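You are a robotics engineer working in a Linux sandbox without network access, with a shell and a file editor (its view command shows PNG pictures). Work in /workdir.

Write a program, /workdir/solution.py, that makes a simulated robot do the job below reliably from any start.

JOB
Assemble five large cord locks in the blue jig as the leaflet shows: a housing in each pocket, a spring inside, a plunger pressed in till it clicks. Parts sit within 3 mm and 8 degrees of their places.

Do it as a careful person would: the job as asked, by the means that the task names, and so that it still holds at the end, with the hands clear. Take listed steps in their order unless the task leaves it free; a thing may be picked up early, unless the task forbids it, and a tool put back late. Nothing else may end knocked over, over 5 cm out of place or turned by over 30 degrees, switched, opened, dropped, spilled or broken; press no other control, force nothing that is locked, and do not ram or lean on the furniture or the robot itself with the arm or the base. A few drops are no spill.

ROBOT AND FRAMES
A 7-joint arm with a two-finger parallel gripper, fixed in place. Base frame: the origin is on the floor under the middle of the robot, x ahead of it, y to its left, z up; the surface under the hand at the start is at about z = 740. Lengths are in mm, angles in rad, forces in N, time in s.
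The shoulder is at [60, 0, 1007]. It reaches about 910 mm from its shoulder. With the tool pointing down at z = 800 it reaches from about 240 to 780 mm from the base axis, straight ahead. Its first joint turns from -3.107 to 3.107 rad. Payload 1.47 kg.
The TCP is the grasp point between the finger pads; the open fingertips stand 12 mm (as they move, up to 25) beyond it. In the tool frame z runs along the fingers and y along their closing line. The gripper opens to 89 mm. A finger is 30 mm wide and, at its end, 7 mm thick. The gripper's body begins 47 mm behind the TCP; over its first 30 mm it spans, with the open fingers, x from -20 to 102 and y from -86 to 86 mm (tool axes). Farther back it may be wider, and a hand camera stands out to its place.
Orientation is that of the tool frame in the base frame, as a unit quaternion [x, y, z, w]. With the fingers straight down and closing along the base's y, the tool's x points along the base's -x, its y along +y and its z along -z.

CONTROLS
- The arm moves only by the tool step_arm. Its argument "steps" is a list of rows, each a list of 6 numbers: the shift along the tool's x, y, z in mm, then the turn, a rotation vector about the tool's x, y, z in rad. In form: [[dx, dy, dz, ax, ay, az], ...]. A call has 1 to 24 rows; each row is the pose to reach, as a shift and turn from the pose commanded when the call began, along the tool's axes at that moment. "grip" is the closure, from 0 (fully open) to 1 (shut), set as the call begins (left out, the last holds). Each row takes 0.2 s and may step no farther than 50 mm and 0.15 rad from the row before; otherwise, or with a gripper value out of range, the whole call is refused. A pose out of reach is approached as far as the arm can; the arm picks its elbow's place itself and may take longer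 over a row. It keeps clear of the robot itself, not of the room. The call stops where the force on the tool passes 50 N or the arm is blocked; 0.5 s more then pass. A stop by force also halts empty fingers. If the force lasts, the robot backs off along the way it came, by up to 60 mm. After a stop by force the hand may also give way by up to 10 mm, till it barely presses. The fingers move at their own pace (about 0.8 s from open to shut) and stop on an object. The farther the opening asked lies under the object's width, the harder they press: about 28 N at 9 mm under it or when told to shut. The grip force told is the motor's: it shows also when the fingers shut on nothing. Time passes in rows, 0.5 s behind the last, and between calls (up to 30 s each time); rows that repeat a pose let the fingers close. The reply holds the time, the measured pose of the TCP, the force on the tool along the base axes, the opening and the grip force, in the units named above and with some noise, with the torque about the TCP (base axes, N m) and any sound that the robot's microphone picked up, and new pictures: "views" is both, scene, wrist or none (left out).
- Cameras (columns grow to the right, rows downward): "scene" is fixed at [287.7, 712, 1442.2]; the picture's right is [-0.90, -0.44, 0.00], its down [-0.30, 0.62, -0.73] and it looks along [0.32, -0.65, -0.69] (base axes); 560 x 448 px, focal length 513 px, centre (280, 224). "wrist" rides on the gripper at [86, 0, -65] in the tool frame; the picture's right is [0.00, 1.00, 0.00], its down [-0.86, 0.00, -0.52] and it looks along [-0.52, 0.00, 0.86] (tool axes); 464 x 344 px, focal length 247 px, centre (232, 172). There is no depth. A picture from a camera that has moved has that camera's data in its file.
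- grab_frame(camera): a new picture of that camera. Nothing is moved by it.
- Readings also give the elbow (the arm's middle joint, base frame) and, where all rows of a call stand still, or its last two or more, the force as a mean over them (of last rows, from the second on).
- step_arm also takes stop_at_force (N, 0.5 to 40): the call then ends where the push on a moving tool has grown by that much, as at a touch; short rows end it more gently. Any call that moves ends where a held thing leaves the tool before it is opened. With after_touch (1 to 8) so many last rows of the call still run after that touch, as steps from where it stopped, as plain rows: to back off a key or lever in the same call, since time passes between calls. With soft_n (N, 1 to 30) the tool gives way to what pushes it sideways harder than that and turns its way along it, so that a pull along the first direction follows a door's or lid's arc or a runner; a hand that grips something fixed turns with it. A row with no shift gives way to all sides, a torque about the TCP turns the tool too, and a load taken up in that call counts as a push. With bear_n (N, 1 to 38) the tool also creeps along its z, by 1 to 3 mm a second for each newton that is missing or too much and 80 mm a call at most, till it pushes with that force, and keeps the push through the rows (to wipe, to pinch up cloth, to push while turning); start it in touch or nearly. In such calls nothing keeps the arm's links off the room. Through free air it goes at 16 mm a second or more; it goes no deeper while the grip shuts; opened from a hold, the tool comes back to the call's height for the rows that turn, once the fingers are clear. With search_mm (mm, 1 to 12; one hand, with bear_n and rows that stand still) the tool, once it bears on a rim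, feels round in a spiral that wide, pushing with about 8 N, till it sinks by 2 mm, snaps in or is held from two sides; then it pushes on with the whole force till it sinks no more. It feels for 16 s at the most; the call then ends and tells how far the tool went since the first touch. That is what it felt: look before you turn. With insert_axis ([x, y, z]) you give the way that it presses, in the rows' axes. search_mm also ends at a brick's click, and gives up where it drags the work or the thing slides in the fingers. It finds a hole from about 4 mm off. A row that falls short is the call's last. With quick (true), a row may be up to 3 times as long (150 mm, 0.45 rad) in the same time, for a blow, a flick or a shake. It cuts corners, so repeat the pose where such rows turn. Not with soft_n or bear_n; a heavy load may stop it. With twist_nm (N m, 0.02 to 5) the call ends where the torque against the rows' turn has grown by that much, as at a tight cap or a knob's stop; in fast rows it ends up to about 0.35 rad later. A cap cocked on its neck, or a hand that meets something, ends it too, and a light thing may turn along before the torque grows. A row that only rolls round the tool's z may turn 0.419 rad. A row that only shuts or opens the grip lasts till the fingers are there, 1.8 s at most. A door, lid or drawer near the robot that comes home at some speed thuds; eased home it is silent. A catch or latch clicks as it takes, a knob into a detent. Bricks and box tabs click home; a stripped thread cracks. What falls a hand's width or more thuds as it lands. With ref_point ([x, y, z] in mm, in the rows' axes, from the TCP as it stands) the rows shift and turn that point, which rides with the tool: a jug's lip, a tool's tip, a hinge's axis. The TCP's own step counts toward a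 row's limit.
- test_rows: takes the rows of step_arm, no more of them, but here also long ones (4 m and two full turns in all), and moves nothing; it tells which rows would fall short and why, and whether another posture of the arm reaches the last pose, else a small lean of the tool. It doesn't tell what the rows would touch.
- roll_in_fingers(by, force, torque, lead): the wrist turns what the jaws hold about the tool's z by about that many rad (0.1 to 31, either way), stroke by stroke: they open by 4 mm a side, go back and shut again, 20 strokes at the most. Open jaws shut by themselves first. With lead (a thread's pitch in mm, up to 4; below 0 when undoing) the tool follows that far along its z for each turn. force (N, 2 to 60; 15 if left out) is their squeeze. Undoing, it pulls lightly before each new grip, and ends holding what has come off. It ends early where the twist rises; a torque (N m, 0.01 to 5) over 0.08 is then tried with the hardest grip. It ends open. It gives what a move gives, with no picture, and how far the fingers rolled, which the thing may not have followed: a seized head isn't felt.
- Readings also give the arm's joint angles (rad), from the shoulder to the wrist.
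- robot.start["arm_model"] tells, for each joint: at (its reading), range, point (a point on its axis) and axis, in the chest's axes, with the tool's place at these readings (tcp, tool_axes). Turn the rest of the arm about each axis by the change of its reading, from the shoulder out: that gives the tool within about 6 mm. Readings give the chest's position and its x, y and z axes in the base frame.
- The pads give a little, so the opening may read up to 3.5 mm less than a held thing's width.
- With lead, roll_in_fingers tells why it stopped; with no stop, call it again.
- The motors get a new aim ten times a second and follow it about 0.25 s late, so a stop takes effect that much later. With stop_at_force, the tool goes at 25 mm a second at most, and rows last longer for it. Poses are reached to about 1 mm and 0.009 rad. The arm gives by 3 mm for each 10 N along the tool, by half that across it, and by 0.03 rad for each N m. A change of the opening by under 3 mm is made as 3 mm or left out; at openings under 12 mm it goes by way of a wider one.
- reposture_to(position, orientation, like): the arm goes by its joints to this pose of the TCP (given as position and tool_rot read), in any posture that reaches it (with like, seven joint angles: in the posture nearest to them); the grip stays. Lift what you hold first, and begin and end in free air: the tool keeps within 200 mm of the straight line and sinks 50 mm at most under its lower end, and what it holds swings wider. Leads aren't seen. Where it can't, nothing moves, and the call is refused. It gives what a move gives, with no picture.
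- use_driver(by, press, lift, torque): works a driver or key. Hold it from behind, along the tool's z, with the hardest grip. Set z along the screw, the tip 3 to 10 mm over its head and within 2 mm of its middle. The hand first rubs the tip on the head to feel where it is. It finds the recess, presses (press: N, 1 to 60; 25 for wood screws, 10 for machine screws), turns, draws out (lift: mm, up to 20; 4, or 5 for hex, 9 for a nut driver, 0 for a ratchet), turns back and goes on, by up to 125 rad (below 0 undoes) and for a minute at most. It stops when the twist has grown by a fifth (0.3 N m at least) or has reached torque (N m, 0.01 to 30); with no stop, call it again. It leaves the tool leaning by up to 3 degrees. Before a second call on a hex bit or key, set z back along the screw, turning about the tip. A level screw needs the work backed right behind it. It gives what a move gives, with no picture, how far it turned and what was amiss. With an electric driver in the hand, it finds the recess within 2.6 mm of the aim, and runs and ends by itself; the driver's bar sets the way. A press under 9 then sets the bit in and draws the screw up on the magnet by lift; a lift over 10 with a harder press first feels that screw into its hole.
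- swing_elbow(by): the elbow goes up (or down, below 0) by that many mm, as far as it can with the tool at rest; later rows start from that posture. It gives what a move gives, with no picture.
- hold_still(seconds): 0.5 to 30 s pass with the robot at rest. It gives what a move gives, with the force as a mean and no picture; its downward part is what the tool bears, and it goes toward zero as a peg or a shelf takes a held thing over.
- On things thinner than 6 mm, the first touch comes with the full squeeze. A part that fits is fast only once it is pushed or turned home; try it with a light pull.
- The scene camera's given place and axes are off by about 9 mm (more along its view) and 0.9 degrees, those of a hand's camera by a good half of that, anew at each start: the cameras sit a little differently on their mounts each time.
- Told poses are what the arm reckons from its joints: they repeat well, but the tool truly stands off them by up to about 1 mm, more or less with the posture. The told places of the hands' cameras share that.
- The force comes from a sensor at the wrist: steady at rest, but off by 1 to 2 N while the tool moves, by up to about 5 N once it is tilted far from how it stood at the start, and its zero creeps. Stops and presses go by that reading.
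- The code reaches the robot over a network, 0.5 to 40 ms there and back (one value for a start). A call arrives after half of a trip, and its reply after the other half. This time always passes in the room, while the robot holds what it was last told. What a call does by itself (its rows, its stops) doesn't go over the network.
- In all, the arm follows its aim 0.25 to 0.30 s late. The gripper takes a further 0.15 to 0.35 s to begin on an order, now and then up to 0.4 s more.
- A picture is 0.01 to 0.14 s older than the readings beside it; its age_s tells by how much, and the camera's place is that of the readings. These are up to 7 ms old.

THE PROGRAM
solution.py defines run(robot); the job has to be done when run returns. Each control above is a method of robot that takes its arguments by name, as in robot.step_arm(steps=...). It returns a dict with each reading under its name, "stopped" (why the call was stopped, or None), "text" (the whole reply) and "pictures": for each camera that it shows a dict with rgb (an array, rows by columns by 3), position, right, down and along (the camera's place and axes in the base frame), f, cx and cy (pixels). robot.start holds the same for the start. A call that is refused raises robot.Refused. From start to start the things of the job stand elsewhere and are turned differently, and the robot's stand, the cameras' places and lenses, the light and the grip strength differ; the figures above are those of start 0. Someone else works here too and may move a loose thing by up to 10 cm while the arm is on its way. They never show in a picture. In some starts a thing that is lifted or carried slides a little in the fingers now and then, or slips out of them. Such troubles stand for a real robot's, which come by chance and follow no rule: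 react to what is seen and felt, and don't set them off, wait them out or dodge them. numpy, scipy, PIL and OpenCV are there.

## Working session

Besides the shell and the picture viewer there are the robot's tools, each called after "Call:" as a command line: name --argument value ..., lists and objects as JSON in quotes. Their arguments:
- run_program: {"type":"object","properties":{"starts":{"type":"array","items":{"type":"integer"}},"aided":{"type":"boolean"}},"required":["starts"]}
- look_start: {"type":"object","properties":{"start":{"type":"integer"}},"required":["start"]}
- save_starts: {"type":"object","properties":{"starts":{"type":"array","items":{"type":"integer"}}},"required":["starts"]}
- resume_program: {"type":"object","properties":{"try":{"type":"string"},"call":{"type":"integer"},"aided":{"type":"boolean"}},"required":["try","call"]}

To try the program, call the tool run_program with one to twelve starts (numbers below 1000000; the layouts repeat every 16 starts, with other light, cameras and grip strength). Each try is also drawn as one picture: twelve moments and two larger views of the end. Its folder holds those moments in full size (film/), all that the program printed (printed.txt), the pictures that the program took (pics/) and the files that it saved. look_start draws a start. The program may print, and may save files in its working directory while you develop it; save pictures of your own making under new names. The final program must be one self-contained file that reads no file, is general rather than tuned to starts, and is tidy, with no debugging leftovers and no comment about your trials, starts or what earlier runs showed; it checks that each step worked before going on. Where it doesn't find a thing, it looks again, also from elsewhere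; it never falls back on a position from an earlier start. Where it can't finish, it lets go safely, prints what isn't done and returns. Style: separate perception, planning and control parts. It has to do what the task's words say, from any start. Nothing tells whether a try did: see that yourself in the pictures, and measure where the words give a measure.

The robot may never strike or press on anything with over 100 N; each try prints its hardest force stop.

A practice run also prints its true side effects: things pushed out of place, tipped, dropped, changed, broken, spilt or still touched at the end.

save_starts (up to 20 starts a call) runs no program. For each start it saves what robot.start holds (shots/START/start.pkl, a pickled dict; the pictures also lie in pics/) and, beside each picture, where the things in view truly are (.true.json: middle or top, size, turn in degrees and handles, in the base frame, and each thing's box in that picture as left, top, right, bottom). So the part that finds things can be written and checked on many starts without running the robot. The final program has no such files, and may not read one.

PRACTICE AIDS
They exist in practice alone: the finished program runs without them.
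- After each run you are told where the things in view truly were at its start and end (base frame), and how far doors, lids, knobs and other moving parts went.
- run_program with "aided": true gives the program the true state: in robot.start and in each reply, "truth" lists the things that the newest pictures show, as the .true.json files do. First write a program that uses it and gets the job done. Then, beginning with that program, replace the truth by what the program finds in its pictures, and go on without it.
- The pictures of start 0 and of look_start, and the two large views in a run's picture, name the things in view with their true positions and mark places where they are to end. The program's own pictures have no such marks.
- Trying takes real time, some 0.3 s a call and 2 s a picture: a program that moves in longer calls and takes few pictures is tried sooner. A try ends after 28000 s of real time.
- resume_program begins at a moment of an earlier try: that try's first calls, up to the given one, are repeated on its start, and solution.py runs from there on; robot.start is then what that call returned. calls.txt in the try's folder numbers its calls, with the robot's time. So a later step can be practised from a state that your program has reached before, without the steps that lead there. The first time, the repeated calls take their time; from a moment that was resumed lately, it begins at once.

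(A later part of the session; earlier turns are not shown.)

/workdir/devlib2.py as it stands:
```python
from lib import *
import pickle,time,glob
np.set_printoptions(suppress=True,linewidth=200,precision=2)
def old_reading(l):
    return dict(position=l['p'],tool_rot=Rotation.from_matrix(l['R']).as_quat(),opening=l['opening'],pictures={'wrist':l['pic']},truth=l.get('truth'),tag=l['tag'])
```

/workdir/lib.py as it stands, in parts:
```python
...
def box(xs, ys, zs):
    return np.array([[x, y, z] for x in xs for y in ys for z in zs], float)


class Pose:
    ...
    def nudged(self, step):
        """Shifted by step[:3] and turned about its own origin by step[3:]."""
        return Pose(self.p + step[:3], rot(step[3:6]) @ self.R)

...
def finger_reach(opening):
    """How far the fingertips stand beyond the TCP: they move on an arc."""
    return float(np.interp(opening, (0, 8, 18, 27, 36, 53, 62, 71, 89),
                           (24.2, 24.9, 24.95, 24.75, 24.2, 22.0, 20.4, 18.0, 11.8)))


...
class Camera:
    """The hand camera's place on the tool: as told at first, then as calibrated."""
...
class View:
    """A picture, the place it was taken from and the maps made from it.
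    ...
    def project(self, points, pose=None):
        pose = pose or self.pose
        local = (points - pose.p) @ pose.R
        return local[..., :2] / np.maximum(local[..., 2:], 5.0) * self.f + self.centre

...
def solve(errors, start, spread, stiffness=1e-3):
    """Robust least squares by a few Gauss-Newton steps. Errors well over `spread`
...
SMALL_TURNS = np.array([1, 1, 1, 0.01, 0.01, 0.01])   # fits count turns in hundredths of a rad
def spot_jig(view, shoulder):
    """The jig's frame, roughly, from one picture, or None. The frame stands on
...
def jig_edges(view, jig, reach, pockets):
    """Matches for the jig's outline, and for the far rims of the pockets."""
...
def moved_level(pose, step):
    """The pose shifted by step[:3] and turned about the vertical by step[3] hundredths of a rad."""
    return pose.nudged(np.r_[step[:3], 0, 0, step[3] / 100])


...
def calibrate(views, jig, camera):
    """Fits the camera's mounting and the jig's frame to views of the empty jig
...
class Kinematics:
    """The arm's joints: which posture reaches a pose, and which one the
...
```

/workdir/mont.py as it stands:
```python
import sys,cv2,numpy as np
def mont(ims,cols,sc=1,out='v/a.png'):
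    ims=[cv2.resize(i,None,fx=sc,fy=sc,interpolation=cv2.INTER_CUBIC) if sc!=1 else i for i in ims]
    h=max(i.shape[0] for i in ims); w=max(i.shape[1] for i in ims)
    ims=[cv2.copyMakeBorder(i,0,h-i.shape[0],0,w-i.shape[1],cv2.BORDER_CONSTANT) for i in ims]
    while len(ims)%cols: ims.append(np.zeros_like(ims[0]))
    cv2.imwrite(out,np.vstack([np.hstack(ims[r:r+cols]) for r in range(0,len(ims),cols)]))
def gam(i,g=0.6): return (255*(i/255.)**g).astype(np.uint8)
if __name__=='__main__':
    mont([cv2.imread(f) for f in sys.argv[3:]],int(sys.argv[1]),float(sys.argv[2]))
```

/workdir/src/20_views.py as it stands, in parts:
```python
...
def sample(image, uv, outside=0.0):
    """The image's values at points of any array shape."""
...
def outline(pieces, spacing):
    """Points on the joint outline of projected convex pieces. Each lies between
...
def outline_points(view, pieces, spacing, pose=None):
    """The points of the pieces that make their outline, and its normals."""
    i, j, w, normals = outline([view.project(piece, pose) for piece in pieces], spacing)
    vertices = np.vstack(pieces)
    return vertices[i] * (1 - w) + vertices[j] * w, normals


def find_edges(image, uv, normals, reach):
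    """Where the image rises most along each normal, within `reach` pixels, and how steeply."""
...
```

Call:
run_program --starts '[1,2,3,5,6,7,8,9,10,12,13,14]' --aided true

```text
start 1: the program ran to its end; ended at 167 s after 124 calls; force stops 0; side effects: none; picture: runs/011_start1/film.png
truly, at the start (base frame, mm): large housing middle [692.0, 400.0, 758.0], turned 21.0 degrees; large spring middle [784.0, 318.0, 749.0], turned 121.0 degrees; large housing middle [709.0, 101.0, 758.0], turned -69.0 degrees; large spring middle [500.0, 319.0, 749.0], turned -18.0 degrees; large housing middle [589.0, 35.0, 758.0], turned 156.0 degrees; large spring middle [722.0, 365.0, 749.0], turned -135.0 degrees; large housing middle [593.0, 153.0, 758.0], turned -81.0 degrees; large housing middle [452.0, 76.0, 758.0], turned 3.0 degrees; large spring middle [706.0, 309.0, 749.0], turned -11.0 degrees; large plunger middle [695.0, 184.0, 745.0], turned -21.0 degrees; large plunger middle [589.0, 313.0, 745.0], turned 57.0 degrees; large plunger middle [756.0, 82.0, 745.0], turned 146.0 degrees; large plunger middle [546.0, 199.0, 745.0], turned 39.0 degrees; large plunger middle [682.0, 337.0, 745.0], turned -155.0 degrees; press nest middle [550.0, -70.0, 753.0], turned -90.0 degrees; press nest middle [560.0, -130.0, 753.0], turned -90.0 degrees
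truly, at the end (base frame, mm): large housing middle [692.0, 400.0, 758.0], turned 21.0 degrees; large spring middle [784.0, 318.0, 749.0], turned 121.0 degrees; large housing middle [709.0, 101.0, 758.0], turned -69.0 degrees; large spring middle [500.0, 319.0, 749.0], turned -18.0 degrees; large housing middle [589.0, 35.0, 758.0], turned 156.0 degrees; large spring middle [722.0, 365.0, 749.0], turned -135.0 degrees; large housing middle [593.0, 153.0, 758.0], turned -81.0 degrees; large housing middle [452.0, 76.0, 758.0], turned 3.0 degrees; large spring middle [706.0, 309.0, 749.0], turned -11.0 degrees; large plunger middle [695.0, 184.0, 745.0], turned -21.0 degrees; large plunger middle [589.0, 313.0, 745.0], turned 57.0 degrees; large plunger middle [756.0, 82.0, 745.0], turned 146.0 degrees; large plunger middle [546.0, 199.0, 745.0], turned 39.0 degrees; large plunger middle [682.0, 337.0, 745.0], turned -155.0 degrees; sample case middle [600.0, 605.0, 759.0], turned -90.0 degrees; spring peg bar middle [744.0, 285.0, 749.0], turned -90.0 degrees
jig [640.59 228.63 740.92] 0.88 [ 81.2    1.16 -63.75] 1.0
15 things
time 166.6

start 2: the program ran to its end; ended at 152 s after 118 calls; force stops 0; side effects: none; picture: runs/011_start2/film.png
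truly, at the start (base frame, mm): large housing middle [702.0, 372.0, 758.0], turned 96.0 degrees; large spring middle [481.0, 366.0, 749.0], turned 88.0 degrees; large housing middle [637.0, 3.0, 758.0], turned 73.0 degrees; large spring middle [709.0, -4.0, 749.0], turned 28.0 degrees; large housing middle [552.0, 180.0, 758.0], turned -32.0 degrees; large spring middle [638.0, -42.0, 749.0], turned 141.0 degrees; large housing middle [626.0, 143.0, 758.0], turned 165.0 degrees; large spring middle [758.0, 9.0, 749.0], turned 109.0 degrees; large housing middle [446.0, 143.0, 758.0], turned -75.0 degrees; large spring middle [569.0, 323.0, 749.0], turned -56.0 degrees; large plunger middle [488.0, 287.0, 745.0], turned 89.0 degrees; large plunger middle [532.0, 131.0, 745.0], turned 174.0 degrees; large plunger middle [689.0, 73.0, 745.0], turned 82.0 degrees; large plunger middle [751.0, 373.0, 745.0], turned 164.0 degrees; large plunger middle [633.0, 227.0, 745.0], turned -114.0 degrees; press nest middle [510.0, -180.0, 753.0], turned -90.0 degrees
truly, at the end (base frame, mm): large housing middle [702.0, 372.0, 758.0], turned 96.0 degrees; large spring middle [481.0, 366.0, 749.0], turned 88.0 degrees; large housing middle [637.0, 3.0, 758.0], turned 73.0 degrees; large spring middle [709.0, -4.0, 749.0], turned 28.0 degrees; large housing middle [552.0, 180.0, 758.0], turned -32.0 degrees; large spring middle [638.0, -42.0, 749.0], turned 141.0 degrees; large housing middle [626.0, 143.0, 758.0], turned 165.0 degrees; large housing middle [446.0, 143.0, 758.0], turned -75.0 degrees; large spring middle [569.0, 323.0, 749.0], turned -56.0 degrees; large plunger middle [488.0, 287.0, 745.0], turned 89.0 degrees; large plunger middle [532.0, 131.0, 745.0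], turned 174.0 degrees; large plunger middle [689.0, 73.0, 745.0], turned 82.0 degrees; large plunger middle [751.0, 373.0, 745.0], turned 164.0 degrees; large plunger middle [633.0, 227.0, 745.0], turned -114.0 degrees; sample case middle [550.0, 555.0, 759.0], turned -90.0 degrees; blue sample lock middle [675.0, 459.0, 749.0], turned -83.0 degrees
no view jig {'eye': (0, -150, 170)}
jig [590.04 179.51 740.91] 0.91 [ 87.94  -4.29 -67.04] 1.0
15 things
time 151.9

start 3: the program ran to its end; ended at 159 s after 122 calls; force stops 0; side effects: none; picture: runs/011_start3/film.png
truly, at the start (base frame, mm): large housing middle [457.0, 57.0, 758.0], turned 67.0 degrees; large spring middle [776.0, 212.0, 749.0], turned -66.0 degrees; large housing middle [689.0, 85.0, 758.0], turned -82.0 degrees; large spring middle [632.0, -126.0, 749.0], turned 89.0 degrees; large housing middle [673.0, 253.0, 758.0], turned 145.0 degrees; large spring middle [569.0, 56.0, 749.0], turned 2.0 degrees; large housing middle [393.0, 10.0, 758.0], turned -23.0 degrees; large spring middle [489.0, -81.0, 749.0], turned 97.0 degrees; large housing middle [606.0, 163.0, 758.0], turned -47.0 degrees; large spring middle [517.0, 205.0, 749.0], turned -6.0 degrees; large plunger middle [736.0, -156.0, 745.0], turned 67.0 degrees; large plunger middle [495.0, 146.0, 745.0], turned -129.0 degrees; large plunger middle [707.0, -29.0, 745.0], turned -130.0 degrees; large plunger middle [695.0, -83.0, 745.0], turned 142.0 degrees; large plunger middle [574.0, -151.0, 745.0], turned -143.0 degrees; press nest middle [560.0, -280.0, 753.0], turned -90.0 degrees
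truly, at the end (base frame, mm): large housing middle [457.0, 57.0, 758.0], turned 67.0 degrees; large spring middle [776.0, 212.0, 749.0], turned -66.0 degrees; large housing middle [673.0, 253.0, 758.0], turned 145.0 degrees; large housing middle [393.0, 10.0, 758.0], turned -23.0 degrees; large spring middle [489.0, -81.0, 749.0], turned 97.0 degrees; large housing middle [606.0, 163.0, 758.0], turned -47.0 degrees; large spring middle [517.0, 205.0, 749.0], turned -6.0 degrees; large plunger middle [495.0, 146.0, 745.0], turned -129.0 degrees; large plunger middle [574.0, -151.0, 745.0], turned -143.0 degrees; sample case middle [599.0, 455.0, 759.0], turned -90.0 degrees; blue sample lock middle [725.0, 359.0, 749.0], turned -83.0 degrees; spring peg bar middle [730.0, 125.0, 749.0], turned -90.0 degrees; orange sample lock middle [725.0, 421.0, 749.0], turned -95.0 degrees; yellow sample lock middle [803.0, 359.0, 749.0], turned -87.0 degrees; plunger holder middle [790.0, 35.0, 746.0], turned -90.0 degrees
jig [640.17  80.02 740.43] 0.89 [ 80.37   5.89 -55.44] 3.9
15 things
no view close {'thing': [736.0, -156.0, 745.0]}
time 159.2

start 5: the program ran to its end; ended at 158 s after 124 calls; force stops 0; side effects: none; picture: runs/011_start5/film.png
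truly, at the start (base frame, mm): large housing middle [459.0, 38.0, 758.0], turned 52.0 degrees; large spring middle [583.0, 100.0, 749.0], turned -28.0 degrees; large housing middle [535.0, 95.0, 758.0], turned 28.0 degrees; large spring middle [475.0, 210.0, 749.0], turned 68.0 degrees; large housing middle [552.0, 170.0, 758.0], turned -87.0 degrees; large spring middle [452.0, 142.0, 749.0], turned 55.0 degrees; large housing middle [638.0, 333.0, 758.0], turned 105.0 degrees; large spring middle [511.0, 214.0, 749.0], turned 40.0 degrees; large housing middle [718.0, 25.0, 758.0], turned 26.0 degrees; large spring middle [472.0, 101.0, 749.0], turned -101.0 degrees; large plunger middle [596.0, -32.0, 745.0], turned 97.0 degrees; large plunger middle [680.0, 107.0, 745.0], turned 158.0 degrees; large plunger middle [574.0, 288.0, 745.0], turned 161.0 degrees; large plunger middle [611.0, -124.0, 745.0], turned -21.0 degrees; large plunger middle [675.0, 286.0, 745.0], turned -126.0 degrees
truly, at the end (base frame, mm): large housing middle [459.0, 38.0, 758.0], turned 52.0 degrees; large spring middle [583.0, 100.0, 749.0], turned -28.0 degrees; large housing middle [535.0, 95.0, 758.0], turned 28.0 degrees; large spring middle [475.0, 210.0, 749.0], turned 68.0 degrees; large housing middle [552.0, 170.0, 758.0], turned -87.0 degrees; large spring middle [452.0, 142.0, 749.0], turned 55.0 degrees; large housing middle [638.0, 333.0, 758.0], turned 105.0 degrees; large spring middle [511.0, 214.0, 749.0], turned 40.0 degrees; large housing middle [718.0, 25.0, 758.0], turned 26.0 degrees; large spring middle [472.0, 101.0, 749.0], turned -101.0 degrees; large plunger middle [596.0, -32.0, 745.0], turned 97.0 degrees; large plunger middle [680.0, 107.0, 745.0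], turned 158.0 degrees; large plunger middle [574.0, 288.0, 745.0], turned 161.0 degrees; large plunger middle [611.0, -124.0, 745.0], turned -21.0 degrees; large plunger middle [675.0, 286.0, 745.0], turned -126.0 degrees; sample case middle [600.0, 505.0, 759.0], turned -90.0 degrees
jig [639.79 129.61 740.22] 0.88 [ 92.63  -0.1  -61.26] 1.6
15 things
time 157.8

start 6: the program ran to its end; ended at 163 s after 123 calls; force stops 0; side effects: none; picture: runs/011_start6/film.png
truly, at the start (base frame, mm): large housing middle [497.0, 167.0, 758.0], turned 3.0 degrees; large housing middle [474.0, 66.0, 758.0], turned 125.0 degrees; large spring middle [720.0, 283.0, 749.0], turned 75.0 degrees; large housing middle [527.0, 103.0, 758.0], turned 115.0 degrees; large spring middle [574.0, -104.0, 749.0], turned -99.0 degrees; large housing middle [335.0, 115.0, 758.0], turned -131.0 degrees; large spring middle [403.0, 76.0, 749.0], turned -161.0 degrees; large housing middle [499.0, 18.0, 758.0], turned 80.0 degrees; large spring middle [451.0, -61.0, 749.0], turned 132.0 degrees; large plunger middle [628.0, -102.0, 745.0], turned -60.0 degrees; large plunger middle [757.0, 64.0, 745.0], turned 26.0 degrees; large plunger middle [608.0, 288.0, 745.0], turned -133.0 degrees; large plunger middle [738.0, -146.0, 745.0], turned -9.0 degrees; large plunger middle [661.0, -38.0, 745.0], turned -141.0 degrees; sample case middle [550.0, 455.0, 759.0], turned -90.0 degrees; blue sample lock middle [675.0, 359.0, 749.0], turned -83.0 degrees
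truly, at the end (base frame, mm): large housing middle [497.0, 167.0, 758.0], turned 3.0 degrees; large housing middle [474.0, 66.0, 758.0], turned 125.0 degrees; large spring middle [720.0, 283.0, 749.0], turned 75.0 degrees; large housing middle [527.0, 103.0, 758.0], turned 115.0 degrees; large spring middle [574.0, -104.0, 749.0], turned -99.0 degrees; large housing middle [335.0, 115.0, 758.0], turned -131.0 degrees; large spring middle [403.0, 76.0, 749.0], turned -161.0 degrees; large housing middle [499.0, 18.0, 758.0], turned 80.0 degrees; large spring middle [451.0, -61.0, 749.0], turned 132.0 degrees; large plunger middle [628.0, -102.0, 745.0], turned -60.0 degrees; large plunger middle [757.0, 64.0, 745.0], turned 26.0 degrees; large plunger middle [608.0, 288.0, 745.0], turned -133.0 degrees; large plunger middle [738.0, -146.0, 745.0], turned -9.0 degrees; large plunger middle [661.0, -38.0, 745.0], turned -141.0 degrees; blue sample lock middle [675.0, 359.0, 749.0], turned -83.0 degrees; sample case middle [550.0, 455.0, 759.0], turned -90.0 degrees
jig [589.99  79.93 740.91] 0.89 [ 86.16   2.57 -56.78] 0.9
15 things
time 162.9

start 7: the program ran to its end; ended at 150 s after 117 calls; force stops 0; side effects: none; picture: runs/011_start7/film.png
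truly, at the start (base frame, mm): large housing middle [484.0, 45.0, 758.0], turned -73.0 degrees; large spring middle [491.0, 226.0, 749.0], turned 52.0 degrees; large housing middle [509.0, 102.0, 758.0], turned -11.0 degrees; large spring middle [541.0, 333.0, 749.0], turned -93.0 degrees; large housing middle [682.0, -101.0, 758.0], turned -79.0 degrees; large spring middle [417.0, 264.0, 749.0], turned -105.0 degrees; large housing middle [372.0, 158.0, 758.0], turned -159.0 degrees; large housing middle [537.0, 55.0, 758.0], turned 1.0 degrees; large spring middle [548.0, 95.0, 749.0], turned -166.0 degrees; large plunger middle [577.0, -114.0, 745.0], turned 156.0 degrees; large plunger middle [527.0, 268.0, 745.0], turned 127.0 degrees; large plunger middle [633.0, 329.0, 745.0], turned 78.0 degrees; large plunger middle [544.0, -49.0, 745.0], turned -166.0 degrees; large plunger middle [673.0, 13.0, 745.0], turned -86.0 degrees; press nest middle [500.0, -170.0, 753.0], turned -90.0 degrees; press nest middle [510.0, -230.0, 753.0], turned -90.0 degrees
truly, at the end (base frame, mm): large housing middle [484.0, 45.0, 758.0], turned -73.0 degrees; large spring middle [491.0, 226.0, 749.0], turned 52.0 degrees; large housing middle [509.0, 102.0, 758.0], turned -11.0 degrees; large spring middle [541.0, 333.0, 749.0], turned -93.0 degrees; large housing middle [682.0, -101.0, 758.0], turned -79.0 degrees; large spring middle [417.0, 264.0, 749.0], turned -105.0 degrees; large housing middle [372.0, 158.0, 758.0], turned -159.0 degrees; large housing middle [537.0, 55.0, 758.0], turned 1.0 degrees; large spring middle [548.0, 95.0, 749.0], turned -166.0 degrees; large plunger middle [577.0, -114.0, 745.0], turned 156.0 degrees; large plunger middle [527.0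, 268.0, 745.0], turned 127.0 degrees; large plunger middle [633.0, 329.0, 745.0], turned 78.0 degrees; large plunger middle [544.0, -49.0, 745.0], turned -166.0 degrees; large plunger middle [673.0, 13.0, 745.0], turned -86.0 degrees; sample case middle [550.0, 505.0, 759.0], turned -90.0 degrees; blue sample lock middle [675.0, 409.0, 749.0], turned -83.0 degrees
no view jig {'eye': (0, -150, 170)}
jig [590.38 130.74 740.14] 0.84 [ 94.52   5.81 -74.01] 1.1
15 things
no view close {'thing': [682.0, -101.0, 758.0]}
time 150.3

start 8: the program ran to its end; ended at 165 s after 123 calls; force stops 0; side effects: none; picture: runs/011_start8/film.png
truly, at the start (base frame, mm): large housing middle [475.0, 271.0, 758.0], turned 19.0 degrees; large spring middle [576.0, 106.0, 749.0], turned 137.0 degrees; large housing middle [679.0, 186.0, 758.0], turned -129.0 degrees; large housing middle [618.0, 360.0, 758.0], turned -172.0 degrees; large spring middle [701.0, 115.0, 749.0], turned -140.0 degrees; large housing middle [577.0, 189.0, 758.0], turned -176.0 degrees; large spring middle [760.0, 236.0, 749.0], turned -8.0 degrees; large housing middle [623.0, -93.0, 758.0], turned -67.0 degrees; large spring middle [516.0, 40.0, 749.0], turned -119.0 degrees; large plunger middle [538.0, 293.0, 745.0], turned -156.0 degrees; large plunger middle [693.0, 60.0, 745.0], turned -47.0 degrees; large plunger middle [742.0, -18.0, 745.0], turned -179.0 degrees; large plunger middle [428.0, -20.0, 745.0], turned -78.0 degrees; large plunger middle [795.0, -44.0, 745.0], turned -69.0 degrees; press nest middle [550.0, -120.0, 753.0], turned -90.0 degrees; press nest middle [560.0, -180.0, 753.0], turned -90.0 degrees
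truly, at the end (base frame, mm): large housing middle [475.0, 271.0, 758.0], turned 19.0 degrees; large spring middle [576.0, 106.0, 749.0], turned 137.0 degrees; large housing middle [679.0, 186.0, 758.0], turned -129.0 degrees; large housing middle [618.0, 360.0, 758.0], turned -172.0 degrees; large spring middle [701.0, 115.0, 749.0], turned -140.0 degrees; large housing middle [577.0, 189.0, 758.0], turned -176.0 degrees; large spring middle [760.0, 236.0, 749.0], turned -8.0 degrees; large housing middle [623.0, -93.0, 758.0], turned -67.0 degrees; large spring middle [516.0, 40.0, 749.0], turned -119.0 degrees; large plunger middle [538.0, 293.0, 745.0], turned -156.0 degrees; large plunger middle [693.0, 60.0, 745.0], turned -47.0 degrees; large plunger middle [742.0, -18.0, 745.0], turned -179.0 degrees; large plunger middle [428.0, -20.0, 745.0], turned -78.0 degrees; large plunger middle [795.0, -44.0, 745.0], turned -69.0 degrees; sample case middle [600.0, 555.0, 759.0], turned -90.0 degrees; spring peg bar middle [730.0, 225.0, 749.0], turned -90.0 degrees
jig [639.22 180.29 739.11] 0.88 [ 92.96  -4.85 -72.11] 4.1
15 things
no view close {'thing': [795.0, -44.0, 745.0]}
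time 165.0

start 9: the program ran to its end; ended at 166 s after 124 calls; force stops 0; side effects: none; picture: runs/011_start9/film.png
truly, at the start (base frame, mm): large housing middle [507.0, -393.0, 758.0], turned 59.0 degrees; large spring middle [796.0, -434.0, 749.0], turned 17.0 degrees; large housing middle [575.0, -301.0, 758.0], turned 135.0 degrees; large spring middle [611.0, -431.0, 749.0], turned 136.0 degrees; large housing middle [502.0, -319.0, 758.0], turned 43.0 degrees; large spring middle [433.0, -533.0, 749.0], turned 50.0 degrees; large housing middle [503.0, -543.0, 758.0], turned -107.0 degrees; large spring middle [544.0, -574.0, 761.0], turned -6.0 degrees; large housing middle [524.0, -673.0, 758.0], turned -17.0 degrees; large spring middle [583.0, -440.0, 749.0], turned 87.0 degrees; large plunger middle [546.0, -218.0, 745.0], turned 171.0 degrees; large plunger middle [563.0, -647.0, 745.0], turned 22.0 degrees; large plunger middle [643.0, -330.0, 762.0], turned -96.0 degrees; large plunger middle [505.0, -248.0, 745.0], turned -10.0 degrees; large plunger middle [440.0, -612.0, 745.0], turned -58.0 degrees
truly, at the end (base frame, mm): large housing middle [507.0, -393.0, 758.0], turned 59.0 degrees; large housing middle [575.0, -301.0, 758.0], turned 135.0 degrees; large spring middle [611.0, -431.0, 749.0], turned 136.0 degrees; large housing middle [502.0, -319.0, 758.0], turned 43.0 degrees; large spring middle [433.0, -533.0, 749.0], turned 50.0 degrees; large housing middle [503.0, -543.0, 758.0], turned -107.0 degrees; large spring middle [544.0, -574.0, 761.0], turned -6.0 degrees; large housing middle [524.0, -673.0, 758.0], turned -17.0 degrees; large spring middle [583.0, -440.0, 749.0], turned 87.0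 degrees; large plunger middle [546.0, -218.0, 745.0], turned 171.0 degrees; large plunger middle [563.0, -647.0, 745.0], turned 22.0 degrees; large plunger middle [643.0, -330.0, 762.0], turned -96.0 degrees; large plunger middle [505.0, -248.0, 745.0], turned -10.0 degrees; large plunger middle [440.0, -612.0, 745.0], turned -58.0 degrees; sample case middle [816.0, -102.0, 759.0], turned -135.0 degrees; blue sample lock middle [837.0, -259.0, 749.0], turned -128.0 degrees
jig [ 579.65 -396.27  740.54] 0.9 [ 90.46   1.3  -66.01] 1.7
15 things
no view close {'thing': [440.0, -612.0, 745.0]}
no view close {'thing': [524.0, -673.0, 758.0]}
time 166.4

start 10: the program ran to its end; ended at 158 s after 125 calls; force stops 0; side effects: none; picture: runs/011_start10/film.png
truly, at the start (base frame, mm): large housing middle [506.0, -308.0, 758.0], turned -147.0 degrees; large spring middle [620.0, -538.0, 749.0], turned 178.0 degrees; large housing middle [275.0, -318.0, 758.0], turned -49.0 degrees; large spring middle [458.0, -530.0, 749.0], turned -155.0 degrees; large housing middle [193.0, -479.0, 758.0], turned -175.0 degrees; large spring middle [313.0, -559.0, 749.0], turned 18.0 degrees; large housing middle [530.0, -426.0, 758.0], turned -72.0 degrees; large spring middle [636.0, -440.0, 749.0], turned 48.0 degrees; large housing middle [379.0, -465.0, 758.0], turned 104.0 degrees; large spring middle [336.0, -371.0, 749.0], turned -46.0 degrees; large plunger middle [435.0, -339.0, 745.0], turned -131.0 degrees; large plunger middle [249.0, -558.0, 745.0], turned 108.0 degrees; large plunger middle [297.0, -510.0, 745.0], turned -126.0 degrees; large plunger middle [303.0, -442.0, 745.0], turned 127.0 degrees; large plunger middle [347.0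, -619.0, 745.0], turned 45.0 degrees; press nest middle [163.0, -615.0, 753.0], turned -135.0 degrees
truly, at the end (base frame, mm): large housing middle [506.0, -308.0, 758.0], turned -147.0 degrees; large housing middle [275.0, -318.0, 758.0], turned -49.0 degrees; large housing middle [193.0, -479.0, 758.0], turned -175.0 degrees; large spring middle [336.0, -371.0, 749.0], turned -46.0 degrees; large plunger middle [435.0, -339.0, 745.0], turned -131.0 degrees; large plunger middle [297.0, -510.0, 745.0], turned -126.0 degrees; large plunger middle [303.0, -442.0, 745.0], turned 127.0 degrees; sample case middle [675.0, -173.0, 759.0], turned -135.0 degrees; blue sample lock middle [696.0, -329.0, 749.0], turned -128.0 degrees; orange sample lock middle [740.0, -286.0, 749.0], turned -140.0 degrees; spring peg bar middle [534.0, -498.0, 749.0], turned -135.0 degrees; yellow sample lock middle [751.0, -384.0, 749.0], turned -132.0 degrees; purple sample lock middle [795.0, -341.0, 749.0], turned -138.0 degrees; plunger holder middle [513.0, -604.0, 746.0], turned -135.0 degrees
jig [ 439.08 -466.12  739.92] 0.9 [ 90.79   0.12 -59.79] 1.4
15 things
time 157.7

start 12: the program ran to its end; ended at 159 s after 122 calls; force stops 0; side effects: none; picture: runs/011_start12/film.png
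truly, at the start (base frame, mm): large housing middle [683.0, -22.0, 758.0], turned 33.0 degrees; large spring middle [564.0, -108.0, 749.0], turned 111.0 degrees; large housing middle [493.0, -166.0, 758.0], turned -148.0 degrees; large spring middle [669.0, -252.0, 749.0], turned 64.0 degrees; large housing middle [788.0, -227.0, 758.0], turned 52.0 degrees; large spring middle [818.0, 77.0, 749.0], turned 31.0 degrees; large housing middle [660.0, -205.0, 758.0], turned -17.0 degrees; large spring middle [816.0, 38.0, 749.0], turned 83.0 degrees; large housing middle [689.0, -140.0, 758.0], turned -80.0 degrees; large spring middle [565.0, -39.0, 749.0], turned -96.0 degrees; large plunger middle [791.0, 116.0, 745.0], turned 167.0 degrees; large plunger middle [571.0, 49.0, 745.0], turned 30.0 degrees; large plunger middle [670.0, 184.0, 745.0], turned -37.0 degrees; large plunger middle [733.0, -242.0, 745.0], turned -93.0 degrees; large plunger middle [509.0, -238.0, 745.0], turned 79.0 degrees; sample case middle [600.0, 355.0, 759.0], turned -90.0 degrees
truly, at the end (base frame, mm): large housing middle [683.0, -22.0, 758.0], turned 33.0 degrees; large spring middle [564.0, -108.0, 749.0], turned 111.0 degrees; large housing middle [493.0, -166.0, 758.0], turned -148.0 degrees; large spring middle [669.0, -252.0, 749.0], turned 64.0 degrees; large housing middle [788.0, -227.0, 758.0], turned 52.0 degrees; large spring middle [818.0, 77.0, 749.0], turned 31.0 degrees; large housing middle [660.0, -205.0, 758.0], turned -17.0 degrees; large spring middle [816.0, 38.0, 749.0], turned 83.0 degrees; large housing middle [689.0, -140.0, 758.0], turned -80.0 degrees; large spring middle [565.0, -39.0, 749.0], turned -96.0 degrees; large plunger middle [791.0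, 116.0, 745.0], turned 167.0 degrees; large plunger middle [571.0, 49.0, 745.0], turned 30.0 degrees; large plunger middle [594.0, 206.0, 745.0], turned -32.0 degrees; large plunger middle [733.0, -242.0, 745.0], turned -93.0 degrees; large plunger middle [509.0, -238.0, 745.0], turned 79.0 degrees; blue sample lock middle [725.0, 259.0, 749.0], turned -83.0 degrees
jig [640.15 -19.71 740.74] 0.85 [ 90.41   6.39 -78.58] 3.2
15 things
time 159.3

start 13: the program ran to its end; ended at 164 s after 123 calls; force stops 0; side effects: none; picture: runs/011_start13/film.png
truly, at the start (base frame, mm): large housing middle [529.0, -28.0, 758.0], turned 149.0 degrees; large spring middle [769.0, -66.0, 749.0], turned 10.0 degrees; large housing middle [464.0, -155.0, 758.0], turned -85.0 degrees; large spring middle [650.0, 260.0, 749.0], turned -159.0 degrees; large housing middle [758.0, -135.0, 758.0], turned 2.0 degrees; large spring middle [447.0, 248.0, 749.0], turned -54.0 degrees; large housing middle [390.0, 83.0, 758.0], turned 49.0 degrees; large spring middle [453.0, -14.0, 749.0], turned 131.0 degrees; large housing middle [603.0, 232.0, 758.0], turned -55.0 degrees; large spring middle [716.0, -89.0, 749.0], turned -90.0 degrees; large plunger middle [644.0, 167.0, 745.0], turned -152.0 degrees; large plunger middle [493.0, -105.0, 745.0], turned 60.0 degrees; large plunger middle [605.0, -166.0, 745.0], turned -92.0 degrees; large plunger middle [629.0, -103.0, 745.0], turned -12.0 degrees; large plunger middle [663.0, -44.0, 745.0], turned -80.0 degrees; spring peg bar middle [680.0, 125.0, 749.0], turned -90.0 degrees
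truly, at the end (base frame, mm): large housing middle [529.0, -28.0, 758.0], turned 149.0 degrees; large spring middle [769.0, -66.0, 749.0], turned 10.0 degrees; large housing middle [464.0, -155.0, 758.0], turned -85.0 degrees; large spring middle [650.0, 260.0, 749.0], turned -159.0 degrees; large housing middle [758.0, -135.0, 758.0], turned 2.0 degrees; large spring middle [447.0, 248.0, 749.0], turned -54.0 degrees; large housing middle [390.0, 83.0, 758.0], turned 49.0 degrees; large spring middle [453.0, -14.0, 749.0], turned 131.0 degrees; large housing middle [603.0, 232.0, 758.0], turned -55.0 degrees; large spring middle [716.0, -89.0, 749.0], turned -90.0 degrees; large plunger middle [644.0, 167.0, 745.0], turned -152.0 degrees; large plunger middle [493.0, -105.0, 745.0], turned 60.0 degrees; large plunger middle [605.0, -166.0, 745.0], turned -92.0 degrees; large plunger middle [629.0, -103.0, 745.0], turned -12.0 degrees; large plunger middle [663.0, -44.0, 745.0], turned -80.0 degrees; sample case middle [550.0, 455.0, 759.0], turned -90.0 degrees
jig [590.25  79.69 740.63] 0.88 [ 91.43  -2.3  -64.42] 1.5
15 things
time 163.6

start 14: the program ran to its end; ended at 159 s after 118 calls; force stops 0; side effects: none; picture: runs/011_start14/film.png
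truly, at the start (base frame, mm): large housing middle [771.0, 26.0, 758.0], turned 178.0 degrees; large spring middle [414.0, -190.0, 749.0], turned -93.0 degrees; large housing middle [482.0, -69.0, 758.0], turned 139.0 degrees; large spring middle [639.0, -382.0, 749.0], turned 39.0 degrees; large housing middle [668.0, -324.0, 758.0], turned -145.0 degrees; large spring middle [485.0, -303.0, 749.0], turned 38.0 degrees; large housing middle [518.0, 29.0, 758.0], turned 51.0 degrees; large spring middle [730.0, -57.0, 749.0], turned -115.0 degrees; large housing middle [598.0, -18.0, 758.0], turned 31.0 degrees; large spring middle [660.0, -23.0, 761.0], turned 106.0 degrees; large plunger middle [480.0, -414.0, 745.0], turned -91.0 degrees; large plunger middle [436.0, -249.0, 745.0], turned -31.0 degrees; large plunger middle [766.0, -152.0, 745.0], turned 150.0 degrees; large plunger middle [590.0, -169.0, 761.0], turned 112.0 degrees; large plunger middle [695.0, -395.0, 745.0], turned 104.0 degrees; sample case middle [550.0, 205.0, 759.0], turned -90.0 degrees
truly, at the end (base frame, mm): large housing middle [771.0, 26.0, 758.0], turned 178.0 degrees; large spring middle [414.0, -190.0, 749.0], turned -93.0 degrees; large housing middle [482.0, -69.0, 758.0], turned 139.0 degrees; large spring middle [639.0, -382.0, 749.0], turned 39.0 degrees; large housing middle [668.0, -324.0, 758.0], turned -145.0 degrees; large spring middle [485.0, -303.0, 749.0], turned 38.0 degrees; large housing middle [518.0, 29.0, 758.0], turned 51.0 degrees; large spring middle [730.0, -57.0, 749.0], turned -115.0 degrees; large housing middle [598.0, -18.0, 758.0], turned 31.0 degrees; large spring middle [660.0, -23.0, 761.0], turned 106.0 degrees; large plunger middle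 [480.0, -414.0, 745.0], turned -91.0 degrees; large plunger middle [436.0, -249.0, 745.0], turned -31.0 degrees; large plunger middle [766.0, -152.0, 745.0], turned 150.0 degrees; large plunger middle [590.0, -169.0, 761.0], turned 112.0 degrees; large plunger middle [695.0, -395.0, 745.0], turned 104.0 degrees; sample case middle [550.0, 205.0, 759.0], turned -90.0 degrees
no view jig {'eye': (0, -150, 170)}
jig [ 590.64 -170.12  740.57] 0.89 [ 90.67  -1.58 -61.69] 1.3
15 things
time 158.7
```

Call:
run_program --starts '[15]' --aided true

```text
start 15: the program ran to its end; ended at 164 s after 123 calls; force stops 0; side effects: none; picture: runs/012_start15/film.png
truly, at the start (base frame, mm): large housing middle [589.0, 112.0, 758.0], turned 173.0 degrees; large spring middle [519.0, 80.0, 749.0], turned -61.0 degrees; large housing middle [597.0, 197.0, 758.0], turned -13.0 degrees; large spring middle [570.0, 77.0, 749.0], turned 49.0 degrees; large housing middle [532.0, -107.0, 758.0], turned -153.0 degrees; large spring middle [873.0, 63.0, 749.0], turned 23.0 degrees; large housing middle [704.0, -91.0, 758.0], turned 90.0 degrees; large spring middle [534.0, 196.0, 749.0], turned -157.0 degrees; large housing middle [648.0, -72.0, 758.0], turned -38.0 degrees; large spring middle [787.0, -61.0, 749.0], turned -149.0 degrees; large plunger middle [646.0, 130.0, 745.0], turned -34.0 degrees; large plunger middle [793.0, -24.0, 745.0], turned 178.0 degrees; large plunger middle [559.0, -36.0, 745.0], turned -84.0 degrees; large plunger middle [525.0, 6.0, 745.0], turned 162.0 degrees; large plunger middle [764.0, -118.0, 745.0], turned -14.0 degrees; press nest middle [600.0, -220.0, 753.0], turned -90.0 degrees
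truly, at the end (base frame, mm): large housing middle [589.0, 112.0, 758.0], turned 173.0 degrees; large spring middle [519.0, 80.0, 749.0], turned -61.0 degrees; large housing middle [597.0, 197.0, 758.0], turned -13.0 degrees; large spring middle [570.0, 77.0, 749.0], turned 49.0 degrees; large housing middle [532.0, -107.0, 758.0], turned -153.0 degrees; large spring middle [873.0, 63.0, 749.0], turned 23.0 degrees; large housing middle [704.0, -91.0, 758.0], turned 90.0 degrees; large spring middle [534.0, 196.0, 749.0], turned -157.0 degrees; large housing middle [648.0, -72.0, 758.0], turned -38.0 degrees; large spring middle [787.0, -61.0, 749.0], turned -149.0 degrees; large plunger middle [646.0, 130.0, 745.0], turned -34.0 degrees; large plunger middle [793.0, -24.0, 745.0], turned 178.0 degrees; large plunger middle [559.0, -36.0, 745.0], turned -84.0 degrees; large plunger middle [525.0, 6.0, 745.0], turned 162.0 degrees; large plunger middle [764.0, -118.0, 745.0], turned -14.0 degrees; sample case middle [650.0, 455.0, 759.0], turned -90.0 degrees
jig [690.34  79.3  740.35] 0.87 [ 83.99  -6.13 -64.4 ] 0.7
15 things
time 163.9
```

```bash
cd /workdir
cat >> devlib2.py <<'E'
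def load(n):
    f=sorted(glob.glob(f'/workdir/runs/01[0-2]_start{n}/data.pkl'))[-1]
    return pickle.load(open(f,'rb'))
def setup(n):
    D=load(n); s=D['start']; cam=Camera(s); k=Kinematics(s)
    V={t:[View(l,cam) for l in D['log'] if l['tag']==t] for t in ('jig','finger','survey','close')}
    for t in V:
        for v,l in zip(V[t],[l for l in D['log'] if l['tag']==t]): v.log=l
    jig,a=calibrate(V['jig'],spot_jig(View(s),k.shoulder),cam)
    return D,V,cam,k,jig
E
cat > t2.py <<'E'
from devlib2 import *
import lib
# jig-only calibration with free focal length, radial term and jig dims
out={}
for n in range(16):
    D,V,cam,k,jig=setup(n); m1=cam.mount; views=V['jig']
    res=[]
    for free in (0,1):
      cam.mount=m1; j=jig
      for reach in (3,2,2):
        M=[m for v in views for m in jig_edges(v,j,reach,True)]
        def errors(x):
            fr,mount=moved_level(j,x[6:10]),cam.mount.nudged(x[:6]*SMALL_TURNS); o=[]
            for m in M:
                uv=(m.view.project(fr(m.points),m.view.tool*mount)-m.view.centre)/247.4
                uv=uv*(1+x[10]/100+x[11]/100*(uv**2).sum(1,keepdims=True))*247.4+m.view.centre
                o.append(((uv-m.found)*m.normals).sum(1))
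            return np.concatenate(o)
        x=solve(errors,np.zeros(12),0.5,[1e-3]*10+[1e-3 if free else 1e4]*2)
        med=np.median(abs(errors(x)))
        j,cam.mount=moved_level(j,x[6:10]),cam.mount.nudged(x[:6]*SMALL_TURNS)
      res.append((j,cam.mount,x[10:],med))
    print(n,*['| %s %s %s %.3f'%(j.p,m.p,x,med) for j,m,x,med in res])
    out[n]=res[0][:2]
pickle.dump(out,open('calj.pkl','wb'))
E
python3 t2.py
```

```text
0 | [639.91 180.06 740.47] [ 87.37   1.45 -65.32] [-0.  0.] 0.136 | [639.91 180.06 740.55] [ 87.24   1.47 -65.56] [-0.07  0.32] 0.138
1 | [640.35 228.52 741.35] [ 79.09   0.42 -64.55] [0. 0.] 0.178 | [640.37 228.55 741.27] [ 79.84   0.53 -65.62] [0.79 0.03] 0.174
2 | [589.89 179.48 741.09] [ 86.03  -4.16 -67.33] [-0.  0.] 0.149 | [589.88 179.46 741.22] [ 85.25  -4.17 -66.69] [-0.69  0.35] 0.157
3 | [639.93  79.98 740.67] [ 79.08   5.47 -55.69] [0. 0.] 0.214 | [639.93  79.97 740.68] [ 79.19   5.4  -56.03] [0.14 0.13] 0.222
4 | [639.87 230.3  740.61] [ 83.85   0.98 -66.74] [ 0. -0.] 0.162 | [639.87 230.31 740.55] [ 84.06   1.   -66.84] [ 0.19 -0.11] 0.169
5 | [639.5  129.64 740.6 ] [ 90.67   0.31 -61.53] [-0.  0.] 0.138 | [639.49 129.63 740.83] [ 89.93   0.29 -61.28] [-0.63  0.66] 0.161
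6 | [590.01  79.83 740.82] [ 84.5    2.29 -56.92] [ 0. -0.] 0.156 | [590.01  79.83 740.81] [ 84.58   2.28 -56.95] [ 0.11 -0.18] 0.156
7 | [590.09 130.72 740.77] [ 91.99   5.31 -74.94] [-0. -0.] 0.205 | [590.07 130.72 740.86] [ 91.28   5.27 -73.88] [-0.66 -0.13] 0.193
8 | [639.03 180.27 739.54] [ 91.07  -4.24 -72.64] [-0.  0.] 0.242 | [639.01 180.26 739.86] [ 89.94  -4.22 -72.45] [-0.81  1.1 ] 0.212
9 | [ 579.54 -396.21  740.57] [ 87.78   1.24 -66.23] [-0.  0.] 0.160 | [ 579.55 -396.2   740.65] [ 87.3    1.35 -65.72] [-0.55  0.34] 0.156
10 | [ 438.91 -466.17  740.01] [ 88.79  -0.27 -59.87] [0. 0.] 0.205 | [ 438.92 -466.19  740.03] [ 89.3   -0.05 -60.82] [0.43 0.38] 0.200
11 | [690.07  80.19 740.4 ] [ 84.17   3.15 -61.15] [0. 0.] 0.188 | [690.07  80.2  740.49] [ 84.1    3.15 -61.51] [-0.03  0.39] 0.181
12 | [639.91 -19.81 740.81] [ 88.21   5.82 -78.34] [-0.  0.] 0.202 | [639.94 -19.85 740.92] [ 88.05   5.63 -78.66] [-0.13  0.41] 0.201
13 | [589.96  79.6  741.  ] [ 89.38  -3.08 -64.66] [-0. -0.] 0.179 | [589.95  79.6  741.12] [ 88.61  -3.05 -63.64] [-0.72 -0.11] 0.176
14 | [ 590.25 -170.05  740.27] [ 88.67  -1.39 -60.86] [-0.  0.] 0.179 | [ 590.23 -170.05  740.44] [ 88.1   -1.41 -60.6 ] [-0.46  0.27] 0.179
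15 | [690.06  79.37 740.7 ] [ 82.3   -5.83 -64.6 ] [-0.  0.] 0.260 | [690.06  79.38 740.95] [ 81.61  -5.58 -64.3 ] [-0.65  0.63] 0.237
```

```bash
cd /workdir && cat > t2.py <<'E'
from devlib2 import *
from mont import *
cal=pickle.load(open('calj.pkl','rb'))
OPS=[9,18,27,36,50,70,89]
items=[]
for n in range(16):
    D=load(n); cam=Camera(D['start']); cam.mount=cal[n][1]
    for l in D['log']:
        if l['tag']=='finger':
            v=View(l,cam); v.k=int(np.argmin(abs(np.array(OPS)-v.opening))); v.n=n; items.append(v)
print([v.opening for v in items[:7]])
def pieces(x,v):
    w,yp,yo,inset,rw,ry,rz,pz=x[:8]; z=x[8+v.k]; y=v.opening/2+x[15+v.k]
    P=[box((-w,w),(yp,yo),(0,-41)),np.vstack([box((-w+inset,w-inset),(0,yp),(-2.5-pz,-38)),box((-w+2+inset,w-2-inset),(0,yp),(-pz,))]),box((-rw,rw),(yo,ry),(-rz,-41))]
    return [(p+(0,y,z))*(1,s,1) for s in (-1,1) for p in P]
x=np.r_[15.2,1.8,7,0.4,7.3,14.2,12,0.3,[finger_reach(o) for o in OPS],[0.014*o*0.5 for o in OPS]]
for reach in (5,4,3,2,2):
    M=[]
    for v in items:
        P=pieces(x,v); U=[v.project(p,v.camera.mount) for p in P]; i,j,w,nn=outline(U,2); X=np.vstack(P); pts=X[i]*(1-w)+X[j]*w
        uv=v.project(pts,v.camera.mount); q,s=find_edges(v.value,uv,nn,reach)
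        ok=(s>0.1)&(pts[:,2]>x[8+v.k]-30)&(sample(v.value,uv+5*nn)>0.6)
        M.append((i[ok],j[ok],w[ok],nn[ok],q[ok]))
    def errors(x):
        o=[]
        for v,(i,j,w,nn,q) in zip(items,M):
            X=np.vstack(pieces(x,v)); o.append(((v.project(X[i]*(1-w)+X[j]*w,v.camera.mount)-q)*nn).sum(1))
        return np.concatenate(o)
    x0=x; x=x0+solve(lambda d:errors(x0+d),np.zeros(len(x)),reach/3,0.5)
    print(np.median(abs(errors(x))).round(3),x)
ims=[]
for v in [items[i] for i in (0,3,5,6)]:
    im=cv2.resize(gam(v.rgb[:,:,::-1]),None,fx=4,fy=4,interpolation=cv2.INTER_CUBIC)
    pts,n=outline_points(v,pieces(x,v),2,v.camera.mount)
    for p in ((v.project(pts,v.camera.mount)+.5)*4-.5).round().astype(int): cv2.circle(im,tuple(map(int,p)),1,(0,0,255),-1)
    ims.append(im[760:1200,200:1050])
mont(ims,2,1)
E
python3 t2.py
```

```text
[70.0, 50.1, 36.1, 26.9, 17.9, 8.1, 88.8]
0.315 [15.54  1.43  6.88  0.58  7.64 13.83  9.42 -0.97 22.94 23.12 22.94 22.36 20.73 16.54 10.22  0.12  0.13  0.25  0.17  0.21  0.23  0.35]
0.324 [15.62  1.42  6.87  0.64  7.6  13.85  9.13 -1.06 22.76 22.97 22.78 22.24 20.62 16.47 10.14  0.12  0.13  0.25  0.16  0.2   0.23  0.35]
0.323 [15.65  1.45  6.86  0.69  7.6  13.85  9.09 -1.1  22.71 22.94 22.75 22.21 20.58 16.42 10.08  0.12  0.12  0.25  0.16  0.2   0.22  0.34]
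0.318 [15.68  1.49  6.85  0.73  7.61 13.85  9.06 -1.14 22.67 22.9  22.71 22.17 20.54 16.37  9.99  0.12  0.12  0.24  0.15  0.19  0.21  0.33]
0.319 [15.69  1.51  6.85  0.74  7.6  13.86  9.05 -1.15 22.66 22.9  22.7  22.17 20.53 16.36  9.99  0.12  0.12  0.24  0.15  0.19  0.21  0.33]
```

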